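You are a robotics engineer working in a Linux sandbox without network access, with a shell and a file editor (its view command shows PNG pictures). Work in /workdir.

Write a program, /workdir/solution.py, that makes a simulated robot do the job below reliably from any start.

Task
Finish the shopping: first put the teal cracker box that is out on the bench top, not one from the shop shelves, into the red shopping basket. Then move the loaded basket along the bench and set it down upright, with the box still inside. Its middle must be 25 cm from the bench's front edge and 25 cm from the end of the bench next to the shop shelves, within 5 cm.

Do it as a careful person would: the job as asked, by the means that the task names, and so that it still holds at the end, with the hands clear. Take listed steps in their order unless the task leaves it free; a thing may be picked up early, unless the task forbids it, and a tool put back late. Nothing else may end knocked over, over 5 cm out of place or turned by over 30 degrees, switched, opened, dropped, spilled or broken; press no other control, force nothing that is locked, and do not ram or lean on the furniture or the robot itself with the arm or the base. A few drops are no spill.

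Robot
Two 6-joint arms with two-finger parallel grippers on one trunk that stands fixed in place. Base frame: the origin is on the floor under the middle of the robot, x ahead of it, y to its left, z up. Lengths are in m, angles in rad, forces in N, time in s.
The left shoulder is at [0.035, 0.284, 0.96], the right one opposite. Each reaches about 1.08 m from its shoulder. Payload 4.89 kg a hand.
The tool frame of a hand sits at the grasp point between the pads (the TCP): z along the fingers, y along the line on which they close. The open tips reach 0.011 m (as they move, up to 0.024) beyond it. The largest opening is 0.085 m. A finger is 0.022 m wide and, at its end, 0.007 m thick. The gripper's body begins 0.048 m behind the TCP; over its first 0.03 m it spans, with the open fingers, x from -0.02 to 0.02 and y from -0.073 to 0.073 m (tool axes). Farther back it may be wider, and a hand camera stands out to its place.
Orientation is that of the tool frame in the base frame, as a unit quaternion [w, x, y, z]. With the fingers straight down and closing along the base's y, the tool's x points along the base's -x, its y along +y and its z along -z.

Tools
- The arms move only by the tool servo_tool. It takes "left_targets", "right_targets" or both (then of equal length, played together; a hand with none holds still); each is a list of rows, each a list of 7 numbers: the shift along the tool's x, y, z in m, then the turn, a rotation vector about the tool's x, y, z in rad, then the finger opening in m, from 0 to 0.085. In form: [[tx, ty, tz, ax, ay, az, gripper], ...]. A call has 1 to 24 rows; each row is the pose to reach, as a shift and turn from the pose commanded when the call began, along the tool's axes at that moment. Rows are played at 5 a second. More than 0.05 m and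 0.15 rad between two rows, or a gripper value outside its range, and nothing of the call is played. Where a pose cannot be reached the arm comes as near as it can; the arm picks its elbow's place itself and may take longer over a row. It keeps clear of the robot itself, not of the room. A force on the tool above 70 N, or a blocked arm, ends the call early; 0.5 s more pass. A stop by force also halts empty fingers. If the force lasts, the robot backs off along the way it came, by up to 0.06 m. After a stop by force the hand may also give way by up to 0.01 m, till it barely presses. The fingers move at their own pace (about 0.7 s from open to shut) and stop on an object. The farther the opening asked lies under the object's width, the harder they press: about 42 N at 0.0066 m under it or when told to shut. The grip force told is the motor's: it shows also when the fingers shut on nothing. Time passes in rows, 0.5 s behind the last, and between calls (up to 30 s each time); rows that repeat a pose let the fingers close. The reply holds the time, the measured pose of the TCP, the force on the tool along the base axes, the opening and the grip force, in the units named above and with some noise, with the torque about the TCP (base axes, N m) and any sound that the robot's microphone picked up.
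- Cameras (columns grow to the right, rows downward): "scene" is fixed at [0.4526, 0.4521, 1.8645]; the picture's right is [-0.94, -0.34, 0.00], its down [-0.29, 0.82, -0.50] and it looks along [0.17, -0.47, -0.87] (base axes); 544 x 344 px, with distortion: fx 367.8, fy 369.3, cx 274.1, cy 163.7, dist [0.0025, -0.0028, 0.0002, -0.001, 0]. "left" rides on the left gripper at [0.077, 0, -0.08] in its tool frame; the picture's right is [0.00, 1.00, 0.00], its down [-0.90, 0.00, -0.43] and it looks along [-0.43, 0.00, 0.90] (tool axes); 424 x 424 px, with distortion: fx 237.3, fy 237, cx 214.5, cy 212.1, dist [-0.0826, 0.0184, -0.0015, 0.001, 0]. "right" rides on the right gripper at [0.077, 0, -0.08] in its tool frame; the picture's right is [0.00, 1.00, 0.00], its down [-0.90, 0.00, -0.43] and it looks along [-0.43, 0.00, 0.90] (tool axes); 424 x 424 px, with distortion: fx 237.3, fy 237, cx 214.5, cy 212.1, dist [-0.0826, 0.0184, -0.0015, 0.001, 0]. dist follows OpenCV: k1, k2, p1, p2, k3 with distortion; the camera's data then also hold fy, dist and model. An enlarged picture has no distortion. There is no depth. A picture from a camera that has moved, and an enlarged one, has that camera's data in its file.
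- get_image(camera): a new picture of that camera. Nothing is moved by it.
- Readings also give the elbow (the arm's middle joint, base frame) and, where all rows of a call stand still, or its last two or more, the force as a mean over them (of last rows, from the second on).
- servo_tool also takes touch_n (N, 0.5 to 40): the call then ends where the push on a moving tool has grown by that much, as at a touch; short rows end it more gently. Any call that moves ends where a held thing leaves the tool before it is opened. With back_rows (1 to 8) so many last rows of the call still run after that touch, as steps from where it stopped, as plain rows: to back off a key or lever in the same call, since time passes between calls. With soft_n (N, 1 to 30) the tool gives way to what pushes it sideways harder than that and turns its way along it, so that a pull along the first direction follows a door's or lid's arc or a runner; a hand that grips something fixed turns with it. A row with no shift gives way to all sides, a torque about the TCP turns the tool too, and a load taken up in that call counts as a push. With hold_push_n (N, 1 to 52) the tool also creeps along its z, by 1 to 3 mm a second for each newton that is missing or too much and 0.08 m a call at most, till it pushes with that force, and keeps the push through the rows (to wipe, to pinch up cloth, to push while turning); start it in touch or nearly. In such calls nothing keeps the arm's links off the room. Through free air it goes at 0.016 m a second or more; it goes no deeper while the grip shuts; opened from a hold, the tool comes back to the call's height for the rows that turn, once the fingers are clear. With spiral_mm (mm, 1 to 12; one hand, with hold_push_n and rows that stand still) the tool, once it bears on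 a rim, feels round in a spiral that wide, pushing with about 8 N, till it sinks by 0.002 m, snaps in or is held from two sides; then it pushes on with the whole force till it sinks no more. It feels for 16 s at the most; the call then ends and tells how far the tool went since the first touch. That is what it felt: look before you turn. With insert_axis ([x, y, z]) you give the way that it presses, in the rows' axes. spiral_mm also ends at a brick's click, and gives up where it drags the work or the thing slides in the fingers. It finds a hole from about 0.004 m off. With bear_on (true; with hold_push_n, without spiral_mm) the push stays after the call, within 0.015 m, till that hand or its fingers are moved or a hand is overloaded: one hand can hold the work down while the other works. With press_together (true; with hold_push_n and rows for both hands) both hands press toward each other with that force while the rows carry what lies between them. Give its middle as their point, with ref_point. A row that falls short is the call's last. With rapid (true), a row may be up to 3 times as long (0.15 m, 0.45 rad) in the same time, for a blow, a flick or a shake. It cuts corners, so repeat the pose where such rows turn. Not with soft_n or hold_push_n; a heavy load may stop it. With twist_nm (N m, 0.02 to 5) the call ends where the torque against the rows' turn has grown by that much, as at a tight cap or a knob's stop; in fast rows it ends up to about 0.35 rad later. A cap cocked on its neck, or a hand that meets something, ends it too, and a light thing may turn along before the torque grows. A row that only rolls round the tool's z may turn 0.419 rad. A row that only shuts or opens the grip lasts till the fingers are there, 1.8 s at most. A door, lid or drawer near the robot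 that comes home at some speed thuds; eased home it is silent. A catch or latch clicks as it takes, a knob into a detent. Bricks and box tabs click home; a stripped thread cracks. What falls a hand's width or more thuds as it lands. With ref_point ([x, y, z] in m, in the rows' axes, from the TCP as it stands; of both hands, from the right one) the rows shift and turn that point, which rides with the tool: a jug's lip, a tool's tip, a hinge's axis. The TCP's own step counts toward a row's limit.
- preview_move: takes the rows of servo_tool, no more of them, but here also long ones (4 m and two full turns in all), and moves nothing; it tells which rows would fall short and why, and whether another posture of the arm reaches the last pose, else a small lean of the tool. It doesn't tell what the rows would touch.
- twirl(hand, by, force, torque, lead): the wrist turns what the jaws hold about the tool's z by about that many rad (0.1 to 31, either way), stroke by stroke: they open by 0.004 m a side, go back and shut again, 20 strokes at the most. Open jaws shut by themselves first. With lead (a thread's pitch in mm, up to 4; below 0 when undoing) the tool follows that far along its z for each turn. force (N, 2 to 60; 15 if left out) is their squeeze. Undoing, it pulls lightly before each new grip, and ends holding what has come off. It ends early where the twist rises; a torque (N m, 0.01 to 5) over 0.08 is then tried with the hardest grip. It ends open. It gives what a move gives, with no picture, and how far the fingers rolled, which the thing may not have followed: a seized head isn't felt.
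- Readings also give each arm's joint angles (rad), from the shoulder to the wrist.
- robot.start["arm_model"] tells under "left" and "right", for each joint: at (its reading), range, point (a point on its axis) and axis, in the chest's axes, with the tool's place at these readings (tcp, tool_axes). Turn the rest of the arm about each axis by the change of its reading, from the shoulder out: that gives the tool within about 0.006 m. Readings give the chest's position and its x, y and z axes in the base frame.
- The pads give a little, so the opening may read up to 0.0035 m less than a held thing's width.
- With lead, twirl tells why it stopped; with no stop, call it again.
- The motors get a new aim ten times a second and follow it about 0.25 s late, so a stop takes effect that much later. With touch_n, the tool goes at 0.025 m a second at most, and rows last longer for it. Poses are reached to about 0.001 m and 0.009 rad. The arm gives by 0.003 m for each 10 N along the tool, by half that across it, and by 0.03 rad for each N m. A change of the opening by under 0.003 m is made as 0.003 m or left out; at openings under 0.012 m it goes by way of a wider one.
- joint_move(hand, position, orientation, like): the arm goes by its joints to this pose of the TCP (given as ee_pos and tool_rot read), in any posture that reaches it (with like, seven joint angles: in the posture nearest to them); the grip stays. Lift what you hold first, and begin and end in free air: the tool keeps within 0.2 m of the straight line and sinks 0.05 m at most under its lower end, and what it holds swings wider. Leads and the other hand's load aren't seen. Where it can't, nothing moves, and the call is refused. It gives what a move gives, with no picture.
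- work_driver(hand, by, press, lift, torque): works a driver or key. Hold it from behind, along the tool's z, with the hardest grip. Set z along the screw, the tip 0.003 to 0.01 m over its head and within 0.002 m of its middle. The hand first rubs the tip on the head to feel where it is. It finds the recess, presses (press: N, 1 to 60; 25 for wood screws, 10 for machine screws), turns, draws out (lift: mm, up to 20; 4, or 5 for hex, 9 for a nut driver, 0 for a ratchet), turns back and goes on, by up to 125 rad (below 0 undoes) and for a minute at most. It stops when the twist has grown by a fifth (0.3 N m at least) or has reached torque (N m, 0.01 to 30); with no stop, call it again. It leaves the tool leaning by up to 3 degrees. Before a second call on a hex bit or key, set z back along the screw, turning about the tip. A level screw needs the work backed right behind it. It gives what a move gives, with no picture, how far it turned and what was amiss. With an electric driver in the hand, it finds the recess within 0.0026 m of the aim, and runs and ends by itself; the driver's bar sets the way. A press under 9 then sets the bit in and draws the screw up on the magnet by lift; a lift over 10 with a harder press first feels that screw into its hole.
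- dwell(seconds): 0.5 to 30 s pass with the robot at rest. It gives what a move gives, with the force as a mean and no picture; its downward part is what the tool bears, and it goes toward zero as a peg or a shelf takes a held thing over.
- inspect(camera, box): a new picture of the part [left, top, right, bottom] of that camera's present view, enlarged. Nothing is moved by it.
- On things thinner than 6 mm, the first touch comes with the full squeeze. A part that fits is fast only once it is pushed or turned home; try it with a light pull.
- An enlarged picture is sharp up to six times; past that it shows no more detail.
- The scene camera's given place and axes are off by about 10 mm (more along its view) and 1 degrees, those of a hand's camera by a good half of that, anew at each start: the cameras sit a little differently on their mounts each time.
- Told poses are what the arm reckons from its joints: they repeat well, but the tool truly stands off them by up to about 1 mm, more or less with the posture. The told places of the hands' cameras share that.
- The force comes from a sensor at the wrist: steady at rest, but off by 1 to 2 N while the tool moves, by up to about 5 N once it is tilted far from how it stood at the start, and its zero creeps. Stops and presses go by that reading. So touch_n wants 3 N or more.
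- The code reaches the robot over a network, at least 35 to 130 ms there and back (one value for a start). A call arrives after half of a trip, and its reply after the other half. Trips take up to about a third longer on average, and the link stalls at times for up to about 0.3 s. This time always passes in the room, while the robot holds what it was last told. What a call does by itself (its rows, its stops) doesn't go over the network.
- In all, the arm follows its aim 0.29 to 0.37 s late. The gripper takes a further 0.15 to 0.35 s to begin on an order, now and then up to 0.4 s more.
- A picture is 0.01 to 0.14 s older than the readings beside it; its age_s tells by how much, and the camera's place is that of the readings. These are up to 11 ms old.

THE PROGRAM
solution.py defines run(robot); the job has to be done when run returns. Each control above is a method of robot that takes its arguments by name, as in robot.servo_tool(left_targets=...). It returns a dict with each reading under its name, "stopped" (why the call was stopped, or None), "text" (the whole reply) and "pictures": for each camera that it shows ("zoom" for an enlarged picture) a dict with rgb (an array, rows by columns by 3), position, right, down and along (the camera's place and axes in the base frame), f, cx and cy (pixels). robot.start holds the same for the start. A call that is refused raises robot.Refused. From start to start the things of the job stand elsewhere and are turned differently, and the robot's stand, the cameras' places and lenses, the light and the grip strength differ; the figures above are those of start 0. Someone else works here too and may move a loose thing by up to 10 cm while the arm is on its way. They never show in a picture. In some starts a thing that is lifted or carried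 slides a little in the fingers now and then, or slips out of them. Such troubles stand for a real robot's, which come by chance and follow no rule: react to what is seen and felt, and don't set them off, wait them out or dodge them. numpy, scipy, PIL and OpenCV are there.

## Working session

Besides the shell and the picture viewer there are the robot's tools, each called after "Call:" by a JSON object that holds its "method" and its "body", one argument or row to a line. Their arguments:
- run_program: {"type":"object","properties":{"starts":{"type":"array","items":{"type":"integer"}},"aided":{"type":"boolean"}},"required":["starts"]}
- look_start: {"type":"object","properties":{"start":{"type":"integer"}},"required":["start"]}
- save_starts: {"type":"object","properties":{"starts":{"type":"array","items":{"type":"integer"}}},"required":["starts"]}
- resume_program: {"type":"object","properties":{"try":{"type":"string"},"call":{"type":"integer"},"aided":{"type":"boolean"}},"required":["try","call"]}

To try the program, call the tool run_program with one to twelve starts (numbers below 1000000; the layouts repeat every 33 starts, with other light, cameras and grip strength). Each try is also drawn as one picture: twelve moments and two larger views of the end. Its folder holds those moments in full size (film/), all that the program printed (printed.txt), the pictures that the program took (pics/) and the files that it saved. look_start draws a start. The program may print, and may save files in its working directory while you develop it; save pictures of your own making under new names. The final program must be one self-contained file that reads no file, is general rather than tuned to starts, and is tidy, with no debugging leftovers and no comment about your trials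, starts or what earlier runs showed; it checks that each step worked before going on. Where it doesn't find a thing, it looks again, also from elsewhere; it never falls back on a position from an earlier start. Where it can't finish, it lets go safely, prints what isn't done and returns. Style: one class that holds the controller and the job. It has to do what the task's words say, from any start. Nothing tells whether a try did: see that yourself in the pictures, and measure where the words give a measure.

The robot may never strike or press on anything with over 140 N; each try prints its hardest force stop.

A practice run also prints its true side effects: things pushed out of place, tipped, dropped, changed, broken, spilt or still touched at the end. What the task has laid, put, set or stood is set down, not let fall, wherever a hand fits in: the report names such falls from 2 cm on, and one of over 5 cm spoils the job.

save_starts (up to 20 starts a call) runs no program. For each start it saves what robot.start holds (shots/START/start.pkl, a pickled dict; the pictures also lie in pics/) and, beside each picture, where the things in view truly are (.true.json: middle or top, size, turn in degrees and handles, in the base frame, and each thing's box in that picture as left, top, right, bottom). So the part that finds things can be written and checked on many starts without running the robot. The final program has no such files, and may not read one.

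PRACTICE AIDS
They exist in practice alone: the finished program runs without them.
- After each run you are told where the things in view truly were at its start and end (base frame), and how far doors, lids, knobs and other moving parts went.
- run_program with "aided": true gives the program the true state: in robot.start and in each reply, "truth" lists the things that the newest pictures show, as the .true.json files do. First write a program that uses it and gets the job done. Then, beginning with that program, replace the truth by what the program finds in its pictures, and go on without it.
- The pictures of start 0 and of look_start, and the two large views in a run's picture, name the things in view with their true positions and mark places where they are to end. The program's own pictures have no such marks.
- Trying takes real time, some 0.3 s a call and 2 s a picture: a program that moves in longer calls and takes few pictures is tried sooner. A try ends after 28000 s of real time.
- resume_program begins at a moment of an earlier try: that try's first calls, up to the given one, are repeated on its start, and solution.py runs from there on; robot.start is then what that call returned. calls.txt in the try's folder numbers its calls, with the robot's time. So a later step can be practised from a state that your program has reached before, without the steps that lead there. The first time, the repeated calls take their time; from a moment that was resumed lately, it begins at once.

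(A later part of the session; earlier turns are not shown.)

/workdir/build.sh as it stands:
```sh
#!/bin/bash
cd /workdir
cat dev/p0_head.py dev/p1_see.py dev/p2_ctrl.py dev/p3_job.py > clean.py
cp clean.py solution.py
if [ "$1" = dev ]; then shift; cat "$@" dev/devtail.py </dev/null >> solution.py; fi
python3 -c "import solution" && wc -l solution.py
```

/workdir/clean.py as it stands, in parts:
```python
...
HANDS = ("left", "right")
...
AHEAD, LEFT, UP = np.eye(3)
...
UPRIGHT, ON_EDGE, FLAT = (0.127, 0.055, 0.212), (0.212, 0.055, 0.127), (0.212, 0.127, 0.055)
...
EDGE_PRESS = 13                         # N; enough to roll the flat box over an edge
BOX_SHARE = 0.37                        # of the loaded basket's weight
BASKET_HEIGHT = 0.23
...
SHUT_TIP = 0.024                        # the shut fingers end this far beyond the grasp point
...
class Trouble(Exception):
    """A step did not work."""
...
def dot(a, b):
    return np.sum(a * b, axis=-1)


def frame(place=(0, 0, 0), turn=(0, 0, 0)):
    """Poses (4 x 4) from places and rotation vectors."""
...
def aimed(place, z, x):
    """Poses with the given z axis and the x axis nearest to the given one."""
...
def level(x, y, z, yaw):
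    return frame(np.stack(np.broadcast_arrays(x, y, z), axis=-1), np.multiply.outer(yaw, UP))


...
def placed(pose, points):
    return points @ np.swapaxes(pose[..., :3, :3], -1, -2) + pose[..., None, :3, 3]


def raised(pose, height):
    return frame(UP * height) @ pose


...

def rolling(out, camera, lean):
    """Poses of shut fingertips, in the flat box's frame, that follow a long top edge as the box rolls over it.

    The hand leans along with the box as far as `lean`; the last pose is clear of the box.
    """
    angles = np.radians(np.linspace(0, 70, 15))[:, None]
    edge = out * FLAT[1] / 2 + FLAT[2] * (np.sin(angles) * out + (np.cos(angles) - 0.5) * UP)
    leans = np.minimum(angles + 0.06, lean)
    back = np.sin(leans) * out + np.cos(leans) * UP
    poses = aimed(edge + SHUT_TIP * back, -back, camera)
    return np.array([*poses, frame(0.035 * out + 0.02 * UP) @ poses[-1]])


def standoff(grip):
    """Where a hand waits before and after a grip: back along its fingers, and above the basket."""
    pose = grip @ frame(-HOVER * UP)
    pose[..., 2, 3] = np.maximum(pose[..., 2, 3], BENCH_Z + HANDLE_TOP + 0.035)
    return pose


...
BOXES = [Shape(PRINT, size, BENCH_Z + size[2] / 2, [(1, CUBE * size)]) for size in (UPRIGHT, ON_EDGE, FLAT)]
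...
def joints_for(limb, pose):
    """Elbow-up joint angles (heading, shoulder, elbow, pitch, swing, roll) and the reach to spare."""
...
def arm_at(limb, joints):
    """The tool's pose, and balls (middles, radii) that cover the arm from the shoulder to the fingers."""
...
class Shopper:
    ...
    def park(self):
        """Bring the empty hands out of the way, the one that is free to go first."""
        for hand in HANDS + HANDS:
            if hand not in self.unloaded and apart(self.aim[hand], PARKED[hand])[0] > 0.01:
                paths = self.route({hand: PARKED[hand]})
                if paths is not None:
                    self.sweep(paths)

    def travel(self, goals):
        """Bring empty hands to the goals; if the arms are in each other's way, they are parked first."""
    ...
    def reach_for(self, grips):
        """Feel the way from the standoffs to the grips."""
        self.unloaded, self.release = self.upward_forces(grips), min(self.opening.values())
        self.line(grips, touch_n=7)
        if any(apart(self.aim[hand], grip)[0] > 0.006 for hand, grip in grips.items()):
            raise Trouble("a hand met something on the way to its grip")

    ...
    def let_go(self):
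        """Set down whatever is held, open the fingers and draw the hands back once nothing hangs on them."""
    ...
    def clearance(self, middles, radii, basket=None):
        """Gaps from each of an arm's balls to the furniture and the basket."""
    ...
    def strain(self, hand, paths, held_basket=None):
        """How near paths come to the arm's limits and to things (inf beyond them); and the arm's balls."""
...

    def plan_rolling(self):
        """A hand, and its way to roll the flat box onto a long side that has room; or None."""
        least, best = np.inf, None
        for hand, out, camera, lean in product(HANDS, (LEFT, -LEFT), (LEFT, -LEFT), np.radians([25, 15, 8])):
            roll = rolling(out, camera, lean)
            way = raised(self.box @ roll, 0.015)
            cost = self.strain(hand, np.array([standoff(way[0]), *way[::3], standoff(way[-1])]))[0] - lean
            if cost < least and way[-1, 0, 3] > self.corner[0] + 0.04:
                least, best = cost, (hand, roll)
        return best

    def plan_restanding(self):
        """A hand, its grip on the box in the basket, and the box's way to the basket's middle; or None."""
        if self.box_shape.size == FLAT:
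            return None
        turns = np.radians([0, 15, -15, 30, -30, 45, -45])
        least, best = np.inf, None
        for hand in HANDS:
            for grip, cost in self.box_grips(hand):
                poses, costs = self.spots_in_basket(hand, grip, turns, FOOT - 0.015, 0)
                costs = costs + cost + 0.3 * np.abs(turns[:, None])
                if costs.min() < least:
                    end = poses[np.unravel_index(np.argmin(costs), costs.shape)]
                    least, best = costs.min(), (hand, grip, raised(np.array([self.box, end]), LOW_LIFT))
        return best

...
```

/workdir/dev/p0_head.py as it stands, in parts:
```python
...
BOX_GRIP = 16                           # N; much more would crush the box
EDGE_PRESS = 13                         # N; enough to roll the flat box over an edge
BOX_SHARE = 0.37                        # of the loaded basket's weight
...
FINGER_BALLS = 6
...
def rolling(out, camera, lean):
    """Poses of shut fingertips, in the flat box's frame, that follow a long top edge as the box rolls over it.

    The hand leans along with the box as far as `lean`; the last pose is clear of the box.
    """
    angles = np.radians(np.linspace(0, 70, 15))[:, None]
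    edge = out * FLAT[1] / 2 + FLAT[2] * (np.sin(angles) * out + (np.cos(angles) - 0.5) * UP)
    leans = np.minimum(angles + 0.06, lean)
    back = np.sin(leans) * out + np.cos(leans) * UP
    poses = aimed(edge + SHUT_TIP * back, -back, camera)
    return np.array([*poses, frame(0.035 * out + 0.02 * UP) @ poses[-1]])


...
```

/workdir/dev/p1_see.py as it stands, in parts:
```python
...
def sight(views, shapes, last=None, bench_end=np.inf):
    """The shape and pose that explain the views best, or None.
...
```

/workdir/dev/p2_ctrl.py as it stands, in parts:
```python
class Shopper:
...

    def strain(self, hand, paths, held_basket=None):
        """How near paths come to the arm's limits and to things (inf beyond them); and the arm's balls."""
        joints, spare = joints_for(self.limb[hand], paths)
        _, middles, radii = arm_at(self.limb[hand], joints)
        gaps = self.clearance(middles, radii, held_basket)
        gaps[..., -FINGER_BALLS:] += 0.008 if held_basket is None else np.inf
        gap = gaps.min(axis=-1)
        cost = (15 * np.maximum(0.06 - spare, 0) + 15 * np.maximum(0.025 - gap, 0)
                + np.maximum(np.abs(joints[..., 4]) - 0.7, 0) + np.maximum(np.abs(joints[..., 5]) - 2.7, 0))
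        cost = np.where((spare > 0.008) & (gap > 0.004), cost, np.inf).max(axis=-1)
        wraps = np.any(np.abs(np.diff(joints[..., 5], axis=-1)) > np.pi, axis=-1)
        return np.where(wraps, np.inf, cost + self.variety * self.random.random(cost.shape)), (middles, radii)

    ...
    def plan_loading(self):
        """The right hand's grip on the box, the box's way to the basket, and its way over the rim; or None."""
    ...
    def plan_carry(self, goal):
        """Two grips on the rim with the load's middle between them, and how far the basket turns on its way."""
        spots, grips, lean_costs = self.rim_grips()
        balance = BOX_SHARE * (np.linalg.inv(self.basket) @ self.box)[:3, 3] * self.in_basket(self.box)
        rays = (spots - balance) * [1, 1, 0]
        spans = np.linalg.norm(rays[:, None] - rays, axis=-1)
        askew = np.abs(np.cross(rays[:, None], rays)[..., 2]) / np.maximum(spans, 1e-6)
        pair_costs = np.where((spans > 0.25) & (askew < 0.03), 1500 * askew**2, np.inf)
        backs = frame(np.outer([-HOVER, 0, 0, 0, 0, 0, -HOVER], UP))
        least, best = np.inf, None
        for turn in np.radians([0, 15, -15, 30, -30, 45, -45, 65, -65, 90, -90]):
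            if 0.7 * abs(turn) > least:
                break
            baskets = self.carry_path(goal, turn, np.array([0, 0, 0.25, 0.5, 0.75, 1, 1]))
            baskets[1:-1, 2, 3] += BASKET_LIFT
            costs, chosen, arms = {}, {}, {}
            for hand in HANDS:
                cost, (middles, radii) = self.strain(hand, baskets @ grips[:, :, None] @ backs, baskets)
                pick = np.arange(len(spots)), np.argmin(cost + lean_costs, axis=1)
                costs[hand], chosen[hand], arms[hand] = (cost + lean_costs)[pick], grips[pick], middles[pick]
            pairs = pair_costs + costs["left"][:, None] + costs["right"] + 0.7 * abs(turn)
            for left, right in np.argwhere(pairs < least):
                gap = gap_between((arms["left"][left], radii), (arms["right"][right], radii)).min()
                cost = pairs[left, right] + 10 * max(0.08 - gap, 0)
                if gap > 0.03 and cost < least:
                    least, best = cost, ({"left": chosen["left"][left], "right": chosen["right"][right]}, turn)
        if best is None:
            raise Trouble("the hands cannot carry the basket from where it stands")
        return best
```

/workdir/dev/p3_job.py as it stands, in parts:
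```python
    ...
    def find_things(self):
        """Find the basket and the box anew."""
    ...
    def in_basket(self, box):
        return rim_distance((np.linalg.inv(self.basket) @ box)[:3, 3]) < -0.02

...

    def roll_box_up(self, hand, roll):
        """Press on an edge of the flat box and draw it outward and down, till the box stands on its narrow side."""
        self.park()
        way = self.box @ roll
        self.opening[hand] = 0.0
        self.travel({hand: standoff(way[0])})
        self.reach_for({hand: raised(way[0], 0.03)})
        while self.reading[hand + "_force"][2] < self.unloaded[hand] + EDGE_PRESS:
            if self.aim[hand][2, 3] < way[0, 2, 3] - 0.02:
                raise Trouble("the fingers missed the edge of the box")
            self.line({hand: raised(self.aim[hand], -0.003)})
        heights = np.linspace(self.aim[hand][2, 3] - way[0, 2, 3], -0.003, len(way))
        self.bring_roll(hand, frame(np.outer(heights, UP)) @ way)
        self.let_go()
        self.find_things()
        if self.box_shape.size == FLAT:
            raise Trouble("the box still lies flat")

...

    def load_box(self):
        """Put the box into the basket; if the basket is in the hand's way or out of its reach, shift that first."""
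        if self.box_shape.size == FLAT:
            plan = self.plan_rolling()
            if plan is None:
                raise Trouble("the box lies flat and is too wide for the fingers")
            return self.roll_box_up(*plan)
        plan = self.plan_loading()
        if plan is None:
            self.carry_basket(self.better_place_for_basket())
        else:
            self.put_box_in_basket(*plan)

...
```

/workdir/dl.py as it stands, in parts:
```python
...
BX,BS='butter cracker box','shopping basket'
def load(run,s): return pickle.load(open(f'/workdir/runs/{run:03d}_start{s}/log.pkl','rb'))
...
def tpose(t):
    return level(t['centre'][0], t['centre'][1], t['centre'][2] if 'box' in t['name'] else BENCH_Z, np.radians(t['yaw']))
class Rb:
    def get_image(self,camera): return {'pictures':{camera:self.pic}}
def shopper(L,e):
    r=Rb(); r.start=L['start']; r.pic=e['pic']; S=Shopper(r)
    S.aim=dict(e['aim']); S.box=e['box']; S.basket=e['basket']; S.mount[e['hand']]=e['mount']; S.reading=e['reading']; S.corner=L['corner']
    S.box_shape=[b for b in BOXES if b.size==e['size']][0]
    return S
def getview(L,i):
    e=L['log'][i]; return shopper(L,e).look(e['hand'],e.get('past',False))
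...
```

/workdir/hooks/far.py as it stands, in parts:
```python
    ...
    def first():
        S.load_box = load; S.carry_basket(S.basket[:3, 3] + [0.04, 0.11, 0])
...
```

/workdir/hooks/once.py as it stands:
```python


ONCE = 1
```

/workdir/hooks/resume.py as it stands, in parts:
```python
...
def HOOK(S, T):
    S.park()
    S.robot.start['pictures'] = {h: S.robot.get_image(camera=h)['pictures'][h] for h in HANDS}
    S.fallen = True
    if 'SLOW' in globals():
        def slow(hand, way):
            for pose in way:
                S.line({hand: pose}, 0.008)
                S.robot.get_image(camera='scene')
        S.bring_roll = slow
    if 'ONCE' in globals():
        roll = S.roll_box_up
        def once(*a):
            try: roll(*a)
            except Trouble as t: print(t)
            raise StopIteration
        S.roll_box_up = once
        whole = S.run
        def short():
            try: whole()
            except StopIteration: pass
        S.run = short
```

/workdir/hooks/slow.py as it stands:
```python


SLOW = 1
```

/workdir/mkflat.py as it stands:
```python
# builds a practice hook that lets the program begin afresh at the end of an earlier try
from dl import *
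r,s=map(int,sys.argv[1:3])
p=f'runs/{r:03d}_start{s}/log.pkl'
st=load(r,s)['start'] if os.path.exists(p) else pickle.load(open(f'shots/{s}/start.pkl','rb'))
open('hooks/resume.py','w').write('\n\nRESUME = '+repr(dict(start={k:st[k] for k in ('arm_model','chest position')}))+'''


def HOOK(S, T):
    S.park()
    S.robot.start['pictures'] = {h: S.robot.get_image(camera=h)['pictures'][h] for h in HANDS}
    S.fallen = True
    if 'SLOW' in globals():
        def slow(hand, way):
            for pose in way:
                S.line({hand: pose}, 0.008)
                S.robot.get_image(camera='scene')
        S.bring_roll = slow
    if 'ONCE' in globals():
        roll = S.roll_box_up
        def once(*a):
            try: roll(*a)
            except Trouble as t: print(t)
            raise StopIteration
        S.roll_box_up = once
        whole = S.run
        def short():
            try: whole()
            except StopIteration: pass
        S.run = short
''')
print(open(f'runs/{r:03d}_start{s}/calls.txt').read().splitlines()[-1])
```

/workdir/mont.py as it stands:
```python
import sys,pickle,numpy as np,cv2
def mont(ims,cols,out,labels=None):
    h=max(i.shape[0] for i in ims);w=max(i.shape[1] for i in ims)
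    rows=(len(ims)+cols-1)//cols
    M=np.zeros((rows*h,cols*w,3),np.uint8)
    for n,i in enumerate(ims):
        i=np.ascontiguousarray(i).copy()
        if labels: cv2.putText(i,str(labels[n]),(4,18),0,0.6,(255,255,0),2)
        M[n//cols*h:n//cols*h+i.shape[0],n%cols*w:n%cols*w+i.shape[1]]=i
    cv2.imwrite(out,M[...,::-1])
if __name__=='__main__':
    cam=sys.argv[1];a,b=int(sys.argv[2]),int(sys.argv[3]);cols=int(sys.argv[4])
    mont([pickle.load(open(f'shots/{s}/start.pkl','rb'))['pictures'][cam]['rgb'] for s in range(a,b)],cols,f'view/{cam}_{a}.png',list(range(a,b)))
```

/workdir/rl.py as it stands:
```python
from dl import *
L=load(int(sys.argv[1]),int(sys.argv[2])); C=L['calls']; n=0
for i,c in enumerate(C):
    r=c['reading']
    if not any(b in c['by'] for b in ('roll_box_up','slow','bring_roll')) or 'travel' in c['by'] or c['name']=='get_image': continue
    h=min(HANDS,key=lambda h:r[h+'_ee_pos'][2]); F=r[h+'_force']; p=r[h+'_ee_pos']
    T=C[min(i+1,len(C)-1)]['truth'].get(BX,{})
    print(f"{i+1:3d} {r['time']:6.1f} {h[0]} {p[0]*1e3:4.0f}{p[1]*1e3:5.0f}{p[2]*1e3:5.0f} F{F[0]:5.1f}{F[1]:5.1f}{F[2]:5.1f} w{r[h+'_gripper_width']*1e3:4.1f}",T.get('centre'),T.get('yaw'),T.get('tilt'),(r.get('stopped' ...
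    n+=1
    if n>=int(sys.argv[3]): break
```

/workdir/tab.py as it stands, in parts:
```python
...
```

Call:
{"method": "resume_program", "body": {
  "try": "019_start1051",
  "call": 81,
  "aided": true
}}

```text
start 1051: the program ran to its end; ended at 327 s after 85 calls; force stops 0; side effects: none; picture: runs/037_start1051/film.png
truly, at the start (base frame, m): butter cracker box middle [0.664, -0.289, 0.966], turned 80.0 degrees; shopping basket middle [0.794, 0.064, 0.975], turned 78.0 degrees
truly, at the end (base frame, m): butter cracker box middle [0.802, -0.315, 0.888], turned 79.0 degrees; shopping basket middle [0.794, 0.064, 0.975], turned 78.0 degrees; flap middle [0.641, -0.605, 1.04], turned to -0.0 degrees (shut 0.0, open 170.0); shopping basket left handle middle [0.758, -0.094, 1.094], turned to 90.0 degrees (shut 90.0, open -12.0); cocoa cookie box middle [0.641, -0.605, 0.95], turned -90.0 degrees; coin middle [0.82, -0.41, 0.861], turned 60.0 degrees; coin middle [0.855, -0.435, 0.861], turned 110.0 degrees; ink pad lid middle [0.833, -0.525, 0.876], turned to -0.0 degrees (shut 0.0, open 180.0); coin middle [0.89, -0.41, 0.861], turned 160.0 degrees; ink pad middle [0.834, -0.525, 0.865], turned -90.0 degrees; no sale key middle [0.995, -0.37, 0.915], slid to -0.0 (shut 0.0, open 0.003); total key middle [0.995, -0.408, 0.915], slid to -0.0 (shut 0.0, open 0.003); clear key middle [0.995, -0.332, 0.915], slid to -0.0 (shut 0.0, open 0.003); cash key middle [0.995, -0.446, 0.915], slid to -0.0 (shut 0.0, open 0.003); void key middle [0.995, -0.294, 0.915], slid to -0.0 (shut 0.0, open 0.003)
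truly, parts that move: flap turns from 0 (shut) to 170 (open) degrees: -0 at the start, -0 to -0 on the way, -0 at the end; shopping basket right handle turns from 90 (shut) to -12 (open) degrees: 90 at the start, 90 to 90 on the way, 90 at the end; shopping basket left handle turns from 90 (shut) to -12 (open) degrees: 90 at the start, 90 to 90 on the way, 90 at the end; void key slides from 0 (shut) to 3 (open) mm: -0 at the start, -0 to -0 on the way, -0 at the end; clear key slides from 0 (shut) to 3 (open) mm: -0 at the start, -0 to -0 on the way, -0 at the end; no sale key slides from 0 (shut) to 3 (open) mm: -0 at the start, -0 to -0 on the way, -0 at the end; ink pad lid turns from 0 (shut) to 180 (open) degrees: -0 at the start, -0 to -0 on the way, -0 at the end; total key slides from 0 (shut) to 3 (open) mm: -0 at the start, -0 to -0 on the way, -0 at the end
the box still lies flat
```

```bash
cd /workdir && python rl.py 37 1051 40 | tail -n +10
```

```text
 32  261.0 r  791 -376  947 F -0.1  0.6  0.3 w 0.0 [0.802, -0.315, 0.888] 79.0 90 
 33  261.9 r  790 -376  944 F  0.1  0.3  0.5 w 0.0 [0.802, -0.315, 0.888] 79.0 90 
 34  262.9 r  790 -376  941 F  0.1  0.2  0.4 w 0.0 [0.802, -0.315, 0.887] 79.0 90 
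 35  263.8 r  790 -376  939 F -0.8  0.3  2.6 w 0.0 [0.802, -0.315, 0.887] 79.0 90 
 36  264.7 r  790 -376  937 F -1.3  0.3  6.0 w 0.0 [0.802, -0.315, 0.886] 79.0 90 
 37  265.6 r  790 -376  936 F -3.9  0.9 10.8 w 0.0 [0.802, -0.315, 0.886] 79.0 90 
 38  266.5 r  790 -376  935 F -5.6  1.3 14.6 w 0.0 [0.802, -0.315, 0.886] 79.0 90 
 39  267.4 r  790 -376  935 F -5.4  1.0 14.8 w 0.0 [0.802, -0.315, 0.886] 79.0 90 
 41  269.4 r  790 -381  935 F -2.1  6.0 12.5 w 0.0 [0.802, -0.316, 0.888] 79.0 90 
 43  271.5 r  788 -389  933 F  0.6  3.7 11.6 w 0.0 [0.802, -0.315, 0.885] 79.0 90 
 45  273.5 r  787 -396  927 F -0.2  0.4 -0.2 w 0.0 [0.802, -0.315, 0.888] 79.0 90 
 47  275.5 r  786 -403  926 F -0.1  0.4  0.0 w 0.0 [0.802, -0.315, 0.888] 79.0 90 
 49  276.7 r  785 -408  924 F -0.1  0.5  0.6 w 0.0 [0.802, -0.315, 0.888] 79.0 90 
 51  277.7 r  784 -412  922 F -0.3  0.6  0.3 w 0.0 [0.802, -0.315, 0.888] 79.0 90 
 53  278.8 r  783 -417  921 F -0.2  0.3 -0.1 w 0.0 [0.802, -0.315, 0.888] 79.0 90 
 55  279.8 r  783 -420  918 F -0.3  0.9  0.3 w 0.0 [0.802, -0.315, 0.888] 79.0 90 
 57  280.8 r  782 -423  916 F -0.7  1.0 -0.3 w 0.0 [0.802, -0.315, 0.888] 79.0 90 
 59  281.8 r  781 -426  913 F  0.0  0.9  0.7 w 0.0 [0.802, -0.315, 0.888] 79.0 90 
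 61  282.8 r  780 -430  910 F -0.1  0.4  0.6 w 0.0 [0.802, -0.315, 0.888] 79.0 90 
 63  283.8 r  780 -432  907 F -0.3  0.7  0.1 w 0.0 [0.802, -0.315, 0.888] 79.0 90 
 65  284.9 r  779 -434  902 F -0.4  0.8  0.7 w 0.0 [0.802, -0.315, 0.888] 79.0 90 
 67  285.9 r  780 -436  899 F -0.5  0.2  0.6 w 0.0 [0.802, -0.315, 0.888] 79.0 90 
 69  288.3 r  772 -470  919 F -0.4  0.7 -0.1 w 0.0 [0.802, -0.315, 0.888] 79.0 90 
 72  291.0 r  772 -470  919 F -0.2  1.1 -0.4 w 0.0 [0.802, -0.315, 0.888] 79.0 90 
```

```bash
cd /workdir && python - <<'E'
def sub(f,a,b):
    s=open(f).read(); assert s.count(a)==1,(f,a); open(f,'w').write(s.replace(a,b))
sub('dev/p0_head.py','leans = np.minimum(angles + 0.06, lean)','leans = np.clip(angles - 0.2, 0, lean)')
sub('dev/p0_head.py','EDGE_PRESS = 13 ','EDGE_PRESS = 20 ')
sub('dev/p3_job.py','way[0, 2, 3] - 0.02:','way[0, 2, 3] - 0.03:')
E
./build.sh dev hooks/slow.py hooks/once.py hooks/resume.py
```

```text
1196 solution.py
```

Call:
{"method": "resume_program", "body": {
  "try": "019_start1051",
  "call": 81,
  "aided": true
}}

```text
start 1051: the program ran to its end; ended at 330 s after 87 calls; force stops 0; side effects: none; picture: runs/038_start1051/film.png
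truly, at the start (base frame, m): butter cracker box middle [0.664, -0.289, 0.966], turned 80.0 degrees; shopping basket middle [0.794, 0.064, 0.975], turned 78.0 degrees
truly, at the end (base frame, m): butter cracker box middle [0.809, -0.299, 0.888], turned 78.0 degrees; shopping basket middle [0.794, 0.064, 0.975], turned 78.0 degrees; shopping basket left handle middle [0.758, -0.094, 1.094], turned to 90.0 degrees (shut 90.0, open -12.0); five dollar bill middle [0.925, -0.15, 0.86], its own corners [[0.887, -0.075, 0.86], [0.897, -0.23, 0.86], [0.963, -0.226, 0.86], [0.952, -0.07, 0.861]], 100% lying open; void key middle [0.995, -0.294, 0.915], slid to -0.0 (shut 0.0, open 0.003)
truly, parts that move: flap turns from 0 (shut) to 170 (open) degrees: -0 at the start, -0 to -0 on the way, -0 at the end; shopping basket right handle turns from 90 (shut) to -12 (open) degrees: 90 at the start, 90 to 90 on the way, 90 at the end; shopping basket left handle turns from 90 (shut) to -12 (open) degrees: 90 at the start, 90 to 90 on the way, 90 at the end; void key slides from 0 (shut) to 3 (open) mm: -0 at the start, -0 to -0 on the way, -0 at the end; clear key slides from 0 (shut) to 3 (open) mm: -0 at the start, -0 to -0 on the way, -0 at the end; no sale key slides from 0 (shut) to 3 (open) mm: -0 at the start, -0 to -0 on the way, -0 at the end; ink pad lid turns from 0 (shut) to 180 (open) degrees: -0 at the start, -0 to -0 on the way, -0 at the end; total key slides from 0 (shut) to 3 (open) mm: -0 at the start, -0 to -0 on the way, -0 at the end
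the box still lies flat
```

```bash
cd /workdir && python rl.py 38 1051 40 | tail -n +13
```

```text
 35  263.4 r  791 -374  938 F  0.0  0.2  1.9 w 0.0 [0.802, -0.315, 0.887] 79.0 90 
 36  264.3 r  790 -375  937 F -3.8  1.2  7.0 w 0.0 [0.802, -0.315, 0.886] 79.0 90 
 37  265.2 r  790 -375  936 F -1.5  0.3  9.9 w 0.0 [0.802, -0.315, 0.886] 79.0 90 
 38  266.2 r  790 -375  935 F -2.3  0.4 13.9 w 0.0 [0.802, -0.315, 0.885] 79.0 90 
 39  267.1 r  790 -375  935 F -3.0 -0.1 19.1 w 0.0 [0.802, -0.315, 0.885] 79.0 90 
 40  268.9 r  790 -375  934 F -3.6  0.5 23.0 w 0.0 [0.802, -0.315, 0.885] 79.0 90 
 41  269.8 r  790 -375  934 F -4.0  0.2 23.2 w 0.0 [0.802, -0.315, 0.885] 79.0 90 
 43  270.8 r  790 -376  934 F -2.1  9.1 21.6 w 0.0 [0.802, -0.316, 0.886] 79.0 90 
 45  271.8 r  790 -381  935 F -0.9  9.7 20.8 w 0.0 [0.802, -0.321, 0.886] 79.0 90 
 47  273.4 r  789 -388  934 F  1.0  7.7 20.1 w 0.0 [0.802, -0.324, 0.89] 79.0 90 
 49  275.5 r  788 -395  934 F  0.0  6.7 22.0 w 0.0 [0.801, -0.328, 0.896] 79.0 90 
 51  277.5 r  786 -403  932 F -1.7  4.2 21.3 w 0.0 [0.8, -0.332, 0.902] 79.0 90 
 53  279.5 r  785 -410  930 F  0.7  1.7 21.4 w 0.0 [0.799, -0.336, 0.907] 79.0 90 
 55  281.6 r  784 -418  928 F -1.5 -0.9 20.4 w 0.0 [0.798, -0.342, 0.913] 79.0 90 
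 57  282.9 r  783 -422  926 F -1.8 -3.4 20.9 w 0.0 [0.797, -0.347, 0.916] 79.0 90 
 59  283.9 r  782 -426  924 F -3.0 -6.3 21.9 w 0.0 [0.796, -0.352, 0.92] 79.0 90 
 61  285.8 r  781 -426  911 F -0.3  0.3  0.2 w 0.0 [0.809, -0.299, 0.888] 78.0 90 
 63  286.8 r  781 -430  908 F -0.2  0.5  0.5 w 0.0 [0.809, -0.299, 0.888] 78.0 90 
 65  287.8 r  780 -432  905 F -0.5  0.3  0.6 w 0.0 [0.809, -0.299, 0.888] 78.0 90 
 67  288.9 r  780 -434  902 F -0.8  0.3  1.1 w 0.0 [0.809, -0.299, 0.888] 78.0 90 
 69  289.9 r  779 -436  899 F  0.3  0.5  0.9 w 0.0 [0.809, -0.299, 0.888] 78.0 90 
 71  292.3 r  773 -471  919 F  0.3  1.1  0.2 w 0.0 [0.809, -0.299, 0.888] 78.0 90 
 74  295.0 r  773 -470  919 F  0.3  0.8  0.2 w 0.0 [0.809, -0.299, 0.888] 78.0 90 
```

```bash
cd /workdir && python - <<'E'
import re
def sub(f,a,b):
    s=open(f).read(); assert s.count(a)==1,(f,a); open(f,'w').write(s.replace(a,b))
def between(f,a,b,new):
    s=open(f).read(); i=s.index(a); j=s.index(b,i); open(f,'w').write(s[:i]+new+s[j:])
between('dev/p0_head.py','EDGE_PRESS =','BOX_SHARE =','''ROLL = np.radians(np.arange(0, 76, 5))  # a flat box is rolled up through these angles, under an easing press in N
ROLL_PRESS = np.interp(ROLL, np.radians([10, 35, 60]), [21, 8, 4])
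''')
between('dev/p0_head.py','def rolling(','def standoff(','''def rolling(box, out, camera, lean):
    """Poses of shut fingertips that straddle a long top edge of the flat box while it rolls up about the edge below.

    The hand leans along with the box as far as `lean`.
    """
    face, back = (np.outer(np.sin(a), out) + np.outer(np.cos(a), UP) for a in (ROLL, np.minimum(ROLL, lean)))
    pivot = box[:3, 3] + (FLAT[1] * out - FLAT[2] * UP) / 2
    tips = pivot + FLAT[2] * face + 0.011 * np.cross(face - back, np.cross(UP, out))
    return aimed(tips + SHUT_TIP * back, -back, camera)


''')
between('dev/p2_ctrl.py','    def plan_rolling(','    def plan_restanding(','''    def plan_rolling(self):
        """A hand, the side with room to which it rolls the flat box up, and its way; or None."""
        sides = self.box[:3, 1], -self.box[:3, 1]
        least, best = np.inf, None
        for hand, out, camera, lean in product(HANDS, sides, sides, np.radians([25, 15, 8])):
            way = rolling(self.box, out, camera, lean)
            away = frame(0.03 * out) @ way[-1]
            cost = self.strain(hand, raised(np.array([standoff(way[0]), *way, away, standoff(away)]), 0.015))[0] - lean
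            if cost < least and away[0, 3] > self.corner[0] + 0.04:
                least, best = cost, (hand, out, way)
        return best

''')
between('dev/p3_job.py','    def roll_box_up(','    def load_box(','''    def roll_box_up(self, hand, out, way):
        """Press on an edge of the flat box and draw it outward and down, till the box stands on its narrow side."""
        self.park()
        self.opening[hand] = 0.0
        self.travel({hand: standoff(way[0])})
        self.reach_for({hand: raised(way[0], 0.03)})
        zero = np.array(self.reading[hand + "_force"])
        while self.reading[hand + "_force"][2] - zero[2] < ROLL_PRESS[0] - 2:
            if self.aim[hand][2, 3] < way[0, 2, 3] - 0.03:
                raise Trouble("the fingers missed the edge of the box")
            self.line({hand: raised(self.aim[hand], -0.003)})
        shift = (self.aim[hand] - way[0])[:3, 3]
        for pose, angle, press in zip(way[1:], ROLL, ROLL_PRESS[1:]):
            face = np.sin(angle) * out + np.cos(angle) * UP
            shift += face * np.clip((dot(self.reading[hand + "_force"] - zero, face) - press) / 1800, -0.003, 0.004)
            self.line({hand: frame(shift) @ pose})
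        self.line({hand: frame(0.03 * out + 0.01 * UP) @ self.aim[hand]}, 0.006)
        self.let_go()
        self.find_things()
        if self.box_shape.size == FLAT:
            raise Trouble("the box still lies flat")

''')
between('mkflat.py',"    if 'SLOW' in globals():","    if 'ONCE'",'''    if 'SLOW' in globals():
        line = S.line
        def slow(*a, **k):
            done = line(*a, **k)
            if __import__('sys')._getframe(1).f_code.co_name == 'roll_box_up': S.robot.get_image(camera='scene')
            return done
        S.line = slow
''')
E
python mkflat.py 19 1051; ./build.sh dev hooks/slow.py hooks/once.py hooks/resume.py; python - <<'E'
exec(open('/workdir/clean.py').read())
w=rolling(level(0,0,0.0275,0),LEFT,LEFT,np.radians(25))
c=placed(w,np.array([[-0.011,0,SHUT_TIP]]))[:,0]; print(np.round(c[::3]*1e3,1))
E
```

```text
81 200.9 s servo_tool
1198 solution.py
[[  0.   52.5  55. ]
 [  0.   67.1  56. ]
 [  0.   81.5  53.1]
 [  0.   94.6  46.7]
 [  0.  105.6  37. ]
 [  0.  113.8  24.9]]
```

Call:
{"method": "resume_program", "body": {
  "try": "019_start1051",
  "call": 81,
  "aided": true
}}

```text
start 1051: the program ran to its end; ended at 331 s after 103 calls; force stops 0; side effects: none; picture: runs/039_start1051/film.png
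truly, at the start (base frame, m): butter cracker box middle [0.664, -0.289, 0.966], turned 80.0 degrees; shopping basket middle [0.794, 0.064, 0.975], turned 78.0 degrees
truly, at the end (base frame, m): butter cracker box middle [0.788, -0.389, 0.925], turned 108.0 degrees; shopping basket middle [0.794, 0.064, 0.975], turned 78.0 degrees; bench top top [0.911, -0.325, 0.86], turned -90.0 degrees; shopping basket left handle middle [0.758, -0.094, 1.094], turned to 90.0 degrees (shut 90.0, open -12.0); flap middle [0.641, -0.605, 1.04], turned to -0.0 degrees (shut 0.0, open 170.0); void key middle [0.995, -0.294, 0.915], slid to -0.0 (shut 0.0, open 0.003); clear key middle [0.995, -0.332, 0.915], slid to -0.0 (shut 0.0, open 0.003); no sale key middle [0.995, -0.37, 0.915], slid to -0.0 (shut 0.0, open 0.003); total key middle [0.995, -0.408, 0.915], slid to -0.0 (shut 0.0, open 0.003); five dollar bill middle [0.925, -0.15, 0.86], its own corners [[0.887, -0.075, 0.86], [0.897, -0.23, 0.86], [0.963, -0.226, 0.86], [0.952, -0.07, 0.861]], 100% lying open
truly, parts that move: flap turns from 0 (shut) to 170 (open) degrees: -0 at the start, -0 to -0 on the way, -0 at the end; shopping basket right handle turns from 90 (shut) to -12 (open) degrees: 90 at the start, 90 to 90 on the way, 90 at the end; shopping basket left handle turns from 90 (shut) to -12 (open) degrees: 90 at the start, 90 to 90 on the way, 90 at the end; void key slides from 0 (shut) to 3 (open) mm: -0 at the start, -0 to -0 on the way, -0 at the end; clear key slides from 0 (shut) to 3 (open) mm: -0 at the start, -0 to -0 on the way, -0 at the end; no sale key slides from 0 (shut) to 3 (open) mm: -0 at the start, -0 to -0 on the way, -0 at the end; ink pad lid turns from 0 (shut) to 180 (open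) degrees: -0 at the start, -0 to -0 on the way, -0 at the end; total key slides from 0 (shut) to 3 (open) mm: -0 at the start, -0 to -0 on the way, -0 at the end
```

```bash
cd /workdir && python rl.py 39 1051 60 | tail -n +17
```

```text
 51  269.4 r  790 -374  936 F -2.3  0.2 13.4 w 0.0 [0.802, -0.315, 0.886] 79.0 90 
 53  270.5 r  791 -374  935 F -3.1  0.1 17.3 w 0.0 [0.802, -0.315, 0.885] 79.0 90 
 55  272.4 r  791 -374  934 F -4.2  0.2 22.9 w 0.0 [0.802, -0.315, 0.885] 79.0 90 
 57  273.6 r  789 -380  934 F -3.9  5.3 21.4 w 0.0 [0.802, -0.317, 0.889] 79.0 90 
 59  274.8 r  788 -388  934 F -4.5  4.3 22.9 w 0.0 [0.801, -0.32, 0.896] 79.0 90 
 61  276.0 r  787 -394  933 F -5.4  4.6 20.1 w 0.0 [0.801, -0.324, 0.902] 79.0 90 
 63  277.3 r  785 -402  931 F -4.0  2.6 19.4 w 0.0 [0.8, -0.329, 0.907] 79.0 90 
 65  278.5 r  784 -409  928 F -2.4  1.3 13.8 w 0.0 [0.799, -0.334, 0.912] 79.0 90 
 67  279.6 r  784 -415  927 F -2.4 -0.7 13.3 w 0.0 [0.798, -0.339, 0.917] 79.0 90 
 69  280.6 r  782 -421  925 F -0.9 -0.7  8.3 w 0.0 [0.796, -0.346, 0.921] 79.0 90 
 71  281.6 r  782 -425  923 F -0.2 -1.6  8.1 w 0.0 [0.795, -0.352, 0.924] 79.0 90 
 73  282.7 r  781 -430  920 F -0.4 -2.7  6.9 w 0.0 [0.794, -0.358, 0.926] 79.0 90 
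 75  284.6 r  780 -434  916 F  0.6 -2.2  3.7 w 0.0 [0.793, -0.365, 0.928] 79.0 90 
 77  285.6 r  779 -437  912 F -0.9 -1.3  2.4 w 0.0 [0.791, -0.372, 0.929] 79.0 90 
 79  286.7 r  778 -439  907 F -0.6 -0.7  0.6 w 0.0 [0.79, -0.379, 0.929] 79.0 90 
 81  287.8 r  779 -440  903 F -0.6  0.6  0.3 w 0.0 [0.787, -0.391, 0.925] -155.0 89 
 83  288.8 r  778 -441  898 F -0.7  0.5  1.0 w 0.0 [0.788, -0.389, 0.925] 108.0 90 
 85  289.8 r  778 -442  893 F  0.1  0.7  0.5 w 0.0 [0.788, -0.389, 0.925] 108.0 90 
 87  292.2 r  772 -471  903 F  0.1  0.9  0.2 w 0.0 [0.788, -0.389, 0.925] 108.0 90 
 90  294.9 r  772 -471  903 F  0.3  0.9  0.1 w 0.0 [0.788, -0.389, 0.925] 108.0 90 
 92  299.2 r  764 -508 1137 F -0.4  0.5  0.1 w 0.0 [0.788, -0.389, 0.925] 108.0 90 
```

```bash
cd /workdir && cat > troll.py <<'E'
from dl import *
for r,s in [(17,11),(17,12),(19,1039),(19,1051),(23,37),(25,1),(25,4),(25,11),(25,14),(26,3),(27,2021)]:
    L=load(r,s); idx=[i for i,e in enumerate(L['log']) if BX in e['truth'] and 0.88<e['truth'][BX]['centre'][2]<0.92 and e['tag']=='search']
    hand='right' if any(L['log'][i]['hand']=='right' for i in idx) else 'left'
    idx=[i for i in idx if L['log'][i]['hand']==hand][:2]
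    for e in L['log']: e.setdefault('size',UPRIGHT)
    g=sight([getview(L,i) for i in idx],BOXES,None,L['corner'][1]); e=L['log'][idx[-1]]
    S=shopper(L,e); S.box=g.pose; S.box_shape=g.shape; S.basket=tpose(e['truth'][BS])
    print(r,s,g.shape.size[2],'in basket',S.in_basket(S.box),np.round((S.box[:3,3]-S.corner)[:2],2))
    for out in (S.box[:3,1],-S.box[:3,1]):
        o=f'   out {np.degrees(np.arctan2(out[1],out[0])):5.0f}'
        for hand in HANDS:
            o+=' '+hand[0]
            for camera,lean in ((out,25),(out,15),(out,8),(out,0),(-out,35),(-out,25),(-out,8)):
                way=rolling(S.box,out,camera,np.radians(lean)); away=frame(0.03*out)@way[-1]
                c=S.strain(hand,raised(np.array([standoff(way[0]),*way,away,standoff(away)]),0.015))[0]
                o+=f' {c:4.2f}' if np.isfinite(c) else '    -'
        print(o)
E
python troll.py
```

```text
17 11 0.055 in basket False [ 0.26 -1.07]
   out  -171 l    -    -    -    -    -    -    - r 0.21 0.16 0.13 0.11 0.27 0.21 0.13
   out     9 l    -    -    -    -    -    -    - r    -    -    -    -    -    -    -
17 12 0.055 in basket False [ 0.07 -1.02]
   out  -180 l    -    -    -    -    -    -    - r 0.00 0.00 0.00 0.00    - 0.21 0.21
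   out     0 l    -    -    -    -    -    -    - r    -    -    - 0.41    - 0.29 0.13
19 1039 0.055 in basket False [ 0.33 -1.08]
   out    82 l    -    -    -    -    -    -    - r    -    -    - 0.35    -    - 0.53
   out   -98 l    -    -    -    -    -    -    - r 0.69 0.47 0.32 0.17    - 0.69 0.32
19 1051 0.055 in basket False [ 0.29 -0.95]
   out  -101 l    -    -    -    -    -    -    - r 0.21 0.16 0.13 0.11 0.27 0.21 0.13
   out    79 l    -    -    -    -    -    -    - r    -    -    -    -    -    -    -
23 37 0.055 in basket False [ 0.31 -1.03]
   out  -135 l    -    -    -    -    -    -    - r    -    -    -    -    -    -    -
   out    45 l    -    -    -    -    -    -    - r    -    -    -    -    -    -    -
25 1 0.055 in basket False [ 0.32 -0.99]
   out  -155 l    -    -    -    -    -    -    - r 0.21 0.16 0.13 0.11 0.27 0.21 0.13
   out    25 l    -    -    -    -    -    -    - r    -    -    -    -    -    -    -
25 4 0.055 in basket False [ 0.38 -0.88]
   out   124 l    -    -    -    -    -    -    - r    -    -    -    -    -    -    -
   out   -56 l    -    -    -    -    -    -    - r    -    -    -    -    -    -    -
25 11 0.055 in basket True [ 0.3  -0.71]
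   out   114 l    -    -    -    -    -    -    - r    -    -    -    -    -    -    -
   out   -66 l    -    -    -    -    -    -    - r    -    -    -    -    -    -    -
25 14 0.055 in basket True [ 0.29 -0.52]
   out   175 l    -    -    -    -    -    -    - r    -    -    -    -    -    -    -
   out    -5 l    -    -    -    -    -    -    - r    -    -    -    -    -    -    -
26 3 0.055 in basket True [ 0.31 -0.5 ]
   out  -100 l    -    -    -    -    -    -    - r    -    -    -    -    -    -    -
   out    80 l    -    -    -    -    -    -    - r    -    -    -    -    -    -    -
27 2021 0.055 in basket True [ 0.28 -0.43]
   out  -178 l    -    -    -    -    -    -    - r    -    -    -    -    -    -    -
   out     2 l    -    -    -    -    -    -    - r    -    -    -    -    -    -    -
```

```bash
cd /workdir && cat > troll2.py <<'E'
from dl import *
np.set_printoptions(precision=2,suppress=True,linewidth=170)
for r,s in [(23,37),(25,4),(25,11),(25,14),(26,3),(27,2021)]:
    L=load(r,s); idx=[i for i,e in enumerate(L['log']) if BX in e['truth'] and 0.88<e['truth'][BX]['centre'][2]<0.92 and e['tag']=='search']
    hand='right' if any(L['log'][i]['hand']=='right' for i in idx) else 'left'
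    idx=[i for i in idx if L['log'][i]['hand']==hand][:2]
    for e in L['log']: e.setdefault('size',UPRIGHT)
    g=sight([getview(L,i) for i in idx],BOXES,None,L['corner'][1]); e=L['log'][idx[-1]]
    S=shopper(L,e); S.box=g.pose; S.box_shape=g.shape; S.basket=tpose(e['truth'][BS])
    print(r,s,np.round((S.box[:3,3]),2))
    for out in (S.box[:3,1],-S.box[:3,1]):
        for camera,lean in ((out,8),(-out,25)):
            way=rolling(S.box,out,camera,np.radians(lean)); away=frame(0.03*out)@way[-1]
            P=raised(np.array([standoff(way[0]),*way,away,standoff(away)]),0.015); o=f'   out {np.degrees(np.arctan2(out[1],out[0])):5.0f} {lean:2d}'
            for h in (HANDS if S.in_basket(S.box) else HANDS[1:]):
                J,sp=joints_for(S.limb[h],P); _,m,rad=arm_at(S.limb[h],J); G=S.clearance(m,rad); G[...,-6:]+=0.008
                k=np.unravel_index(G.argmin(),G.shape); o+=f' | {h[0]} spare {sp.min():5.2f} roll {J[0,5]:5.2f} gap {G.min():6.3f} row {k[0]:2d} ball {k[1]-14:3d}'
            print(o)
E
python troll2.py
```

```text
23 37 [ 0.77 -0.33  0.89]
   out  -135  8 | r spare  0.11 roll -0.93 gap -0.040 row 17 ball   5
   out  -135 25 | r spare  0.11 roll  2.21 gap -0.035 row 17 ball   2
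   out    45  8 | r spare -1.00 roll  2.35 gap -0.033 row 17 ball   5
   out    45 25 | r spare -1.00 roll -0.79 gap -0.011 row 17 ball   1
25 4 [ 0.84 -0.19  0.89]
   out   124  8 | r spare  0.01 roll  1.17 gap -0.044 row  1 ball   3
   out   124 25 | r spare  0.01 roll -1.97 gap -0.044 row  1 ball   3
   out   -56  8 | r spare -1.00 roll -2.11 gap -0.069 row 17 ball   5
   out   -56 25 | r spare -1.00 roll  1.03 gap -0.053 row 17 ball  10
25 11 [ 0.77 -0.07  0.89]
   out   114  8 | l spare -1.00 roll  0.76 gap -0.041 row 17 ball   2 | r spare -1.00 roll  1.53 gap -0.041 row 17 ball   2
   out   114 25 | l spare -1.00 roll -2.38 gap -0.047 row  9 ball   2 | r spare -1.00 roll -1.61 gap -0.047 row  9 ball   2
   out   -66  8 | l spare -1.00 roll -2.48 gap -0.034 row 17 ball  -7 | r spare -1.00 roll -1.77 gap -0.046 row  7 ball   2
   out   -66 25 | l spare -1.00 roll  0.67 gap -0.054 row 17 ball  -7 | r spare -1.00 roll  1.37 gap -0.043 row  4 ball   3
25 14 [0.76 0.14 0.89]
   out   175  8 | l spare  0.09 roll -0.14 gap -0.022 row 16 ball   5 | r spare -1.00 roll  0.65 gap -0.022 row 16 ball   5
   out   175 25 | l spare  0.09 roll  3.01 gap -0.049 row 17 ball   1 | r spare -1.00 roll -2.50 gap -0.049 row 17 ball   1
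   out    -5  8 | l spare -1.00 roll  3.03 gap -0.052 row 17 ball   5 | r spare -1.00 roll -2.58 gap -0.017 row 17 ball   6
   out    -5 25 | l spare -1.00 roll -0.11 gap -0.028 row 16 ball  -8 | r spare -1.00 roll  0.56 gap -0.033 row 17 ball  10
26 3 [0.72 0.15 0.89]
   out  -100  8 | l spare  0.02 roll -1.69 gap -0.036 row 16 ball   2 | r spare -1.00 roll -0.90 gap -0.036 row 16 ball   2
   out  -100 25 | l spare -1.00 roll  1.45 gap -0.047 row  7 ball   2 | r spare -1.00 roll  2.24 gap -0.047 row  7 ball   2
   out    80  8 | l spare  0.09 roll  1.63 gap -0.047 row  9 ball   2 | r spare -1.00 roll  2.35 gap -0.036 row 17 ball  -7
   out    80 25 | l spare  0.08 roll -1.51 gap -0.045 row  4 ball   2 | r spare -1.00 roll -0.79 gap -0.051 row 17 ball  -7
27 2021 [0.8  0.21 0.89]
   out  -178  8 | l spare  0.08 roll -0.14 gap -0.032 row 11 ball   5 | r spare -1.00 roll  0.58 gap -0.032 row 11 ball   5
   out  -178 25 | l spare  0.08 roll  3.00 gap -0.048 row 16 ball   1 | r spare -1.00 roll -2.56 gap -0.048 row 16 ball   1
   out     2  8 | l spare -1.00 roll  3.03 gap -0.034 row  8 ball   5 | r spare -1.00 roll -2.63 gap -0.030 row 17 ball  10
   out     2 25 | l spare -1.00 roll -0.12 gap -0.024 row 17 ball  -7 | r spare -1.00 roll  0.51 gap -0.047 row 17 ball  -1
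```

```bash
cd /workdir && python - <<'E'
def sub(f,a,b):
    s=open(f).read(); assert s.count(a)==1,(f,a); open(f,'w').write(s.replace(a,b))
def between(f,a,b,new):
    s=open(f).read(); i=s.index(a); j=s.index(b,i); open(f,'w').write(s[:i]+new+s[j:])
sub('dev/p0_head.py','np.arange(0, 76, 5)','np.arange(0, 71, 5)')
between('dev/p0_head.py','def rolling(','def standoff(','''def rolling(box, out, turn, lean):
    """Poses of shut fingertips that straddle a long top edge of the flat box while it rolls up about the edge below.

    The hand leans outward with the box as far as `lean`; its camera is turned from outward by `turn`.
    """
    face, back = (np.outer(np.sin(a), out) + np.outer(np.cos(a), UP) for a in (ROLL, np.minimum(ROLL, lean)))
    pivot = box[:3, 3] + (FLAT[1] * out - FLAT[2] * UP) / 2
    tips = pivot + FLAT[2] * face + (0.007 + 0.004 * abs(np.cos(turn))) * np.cross(face - back, np.cross(UP, out))
    return aimed(tips + SHUT_TIP * back, -back, out) @ frame(turn=turn * UP)


''')
sub('dev/p2_ctrl.py','def strain(self, hand, paths, held_basket=None):','def strain(self, hand, paths, basket=None, finger_slack=0.008):')
sub('dev/p2_ctrl.py','''        gaps = self.clearance(middles, radii, held_basket)
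        gaps[..., -FINGER_BALLS:] += 0.008 if held_basket is None else np.inf
''','''        gaps = self.clearance(middles, radii, basket)
        gaps[..., -FINGER_BALLS:] += finger_slack
''')
sub('dev/p2_ctrl.py','baskets @ grips[:, :, None] @ backs, baskets)','baskets @ grips[:, :, None] @ backs, baskets, np.inf)')
between('dev/p2_ctrl.py','    def plan_rolling(','    def plan_restanding(','''    def plan_rolling(self):
        """A hand, a side with room to which it rolls the flat box up, and its way."""
        stances = np.radians([(0, 25), (0, 15), (0, 5), (90, 25), (-90, 25), (90, 15), (-90, 15), (180, 35)])
        least, best = np.inf, None
        for hand, out, (turn, lean) in product(HANDS, (self.box[:3, 1], -self.box[:3, 1]), stances):
            way = rolling(self.box, out, turn, lean)
            away = frame(0.02 * out) @ way[-1]
            cost = self.strain(hand, np.array([standoff(way[0]), *way, away, standoff(away)]), finger_slack=0.045)[0]
            cost += 0.2 * abs(turn) - lean
            if cost < least and away[0, 3] > self.corner[0] + 0.04:
                least, best = cost, (hand, out, way)
        if best is None:
            raise Trouble("the box lies flat, and there is no room to roll it up")
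        return best

''')
sub('dev/p3_job.py','frame(0.03 * out + 0.01 * UP)','frame(0.02 * out + 0.01 * UP)')
between('dev/p3_job.py','    def load_box(','        plan = self.plan_loading()','''    def load_box(self):
        """Put the box into the basket; if the basket is in the hand's way or out of its reach, shift that first."""
        if self.box_shape.size == FLAT:
            self.roll_box_up(*self.plan_rolling())
''')
s=open('troll.py').read()
s=s.replace("for camera,lean in ((out,25),(out,15),(out,8),(out,0),(-out,35),(-out,25),(-out,8)):","for camera,lean in [(0, 25), (0, 15), (0, 5), (90, 25), (-90, 25), (90, 15), (-90, 15), (180, 35)]:")
s=s.replace("rolling(S.box,out,camera,","rolling(S.box,out,np.radians(camera),").replace("0.03*out","0.02*out").replace("raised(np.array([standoff(way[0]),*way,away,standoff(away)]),0.015)","np.array([standoff(way[0]),*way,away,standoff(away)]),finger_slack=0.045")
open('troll.py','w').write(s)
E
./build.sh && python troll.py
```

```text
1116 solution.py
17 11 0.055 in basket False [ 0.26 -1.07]
   out  -171 l    -    -    -    -    -    -    -    - r 0.02 0.00 0.00 0.14    - 0.00    - 0.03
   out     9 l    -    -    -    -    -    -    -    - r    -    -    -    -    -    -    -    -
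17 12 0.055 in basket False [ 0.07 -1.02]
   out  -180 l    -    -    -    -    -    -    -    - r 0.00 0.00 0.00 0.00 0.00 0.00 0.00    -
   out     0 l    -    -    -    -    -    -    -    - r    -    - 0.30 0.14 0.14 0.00 0.00 0.73
19 1039 0.055 in basket False [ 0.33 -1.08]
   out    82 l    -    -    -    -    -    -    -    - r    -    - 0.29    -    -    - 0.50    -
   out   -98 l    -    -    -    -    -    -    -    - r 0.51 0.30 0.11 0.50 0.50 0.29 0.29 0.74
19 1051 0.055 in basket False [ 0.29 -0.95]
   out  -101 l    -    -    -    -    -    -    -    - r 0.02 0.00 0.00 0.14    - 0.00    - 0.15
   out    79 l    -    -    -    -    -    -    -    - r    -    -    -    -    -    -    -    -
23 37 0.055 in basket False [ 0.31 -1.03]
   out  -135 l    -    -    -    -    -    -    -    - r    -    -    -    -    -    -    -    -
   out    45 l    -    -    -    -    -    -    -    - r    -    -    -    -    -    -    -    -
25 1 0.055 in basket False [ 0.32 -0.99]
   out  -155 l    -    -    -    -    -    -    -    - r 0.13 0.00 0.00 0.14 0.14 0.02 0.02 0.08
   out    25 l    -    -    -    -    -    -    -    - r    -    -    -    -    -    -    -    -
25 4 0.055 in basket False [ 0.38 -0.88]
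   out   124 l    -    -    -    -    -    -    -    - r    -    -    -    -    -    -    -    -
   out   -56 l    -    -    -    -    -    -    -    - r    -    -    -    -    -    -    -    -
25 11 0.055 in basket True [ 0.3  -0.71]
   out   114 l    -    -    -    -    -    -    -    - r    -    -    -    -    -    -    -    -
   out   -66 l    -    -    -    -    -    -    -    - r    -    -    -    -    -    -    -    -
25 14 0.055 in basket True [ 0.29 -0.52]
   out   175 l    -    -    -    -    -    -    -    - r    -    -    -    -    -    -    -    -
   out    -5 l    -    -    -    -    -    -    -    - r    -    -    -    -    -    -    -    -
26 3 0.055 in basket True [ 0.31 -0.5 ]
   out  -100 l    -    -    -    -    -    -    -    - r    -    -    -    -    -    -    -    -
   out    80 l    -    -    -    -    -    -    -    - r    -    -    -    -    -    -    -    -
27 2021 0.055 in basket True [ 0.28 -0.43]
   out  -178 l    -    -    -    -    -    -    -    - r    -    -    -    -    -    -    -    -
   out     2 l    -    -    -    -    -    -    -    - r    -    -    -    -    -    -    -    -
```

Call:
{"method": "save_starts", "body": {
  "starts": [5004]
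}}

```text
shots/5004: start.pkl, pics/000_scene.true.json, pics/000_right.true.json, pics/000_left.true.json
```

```bash
cd /workdir && python mkflat.py 33 5004 && ./build.sh dev hooks/resume.py; for d in 019_start1039 017_start11 017_start12 025_start1; do tail -1 runs/$d/calls.txt; done
```

```text
82 186.6 s servo_tool
1192 solution.py
110 260.2 s servo_tool
170 436.4 s servo_tool
154 369.0 s servo_tool
62 132.7 s servo_tool
```

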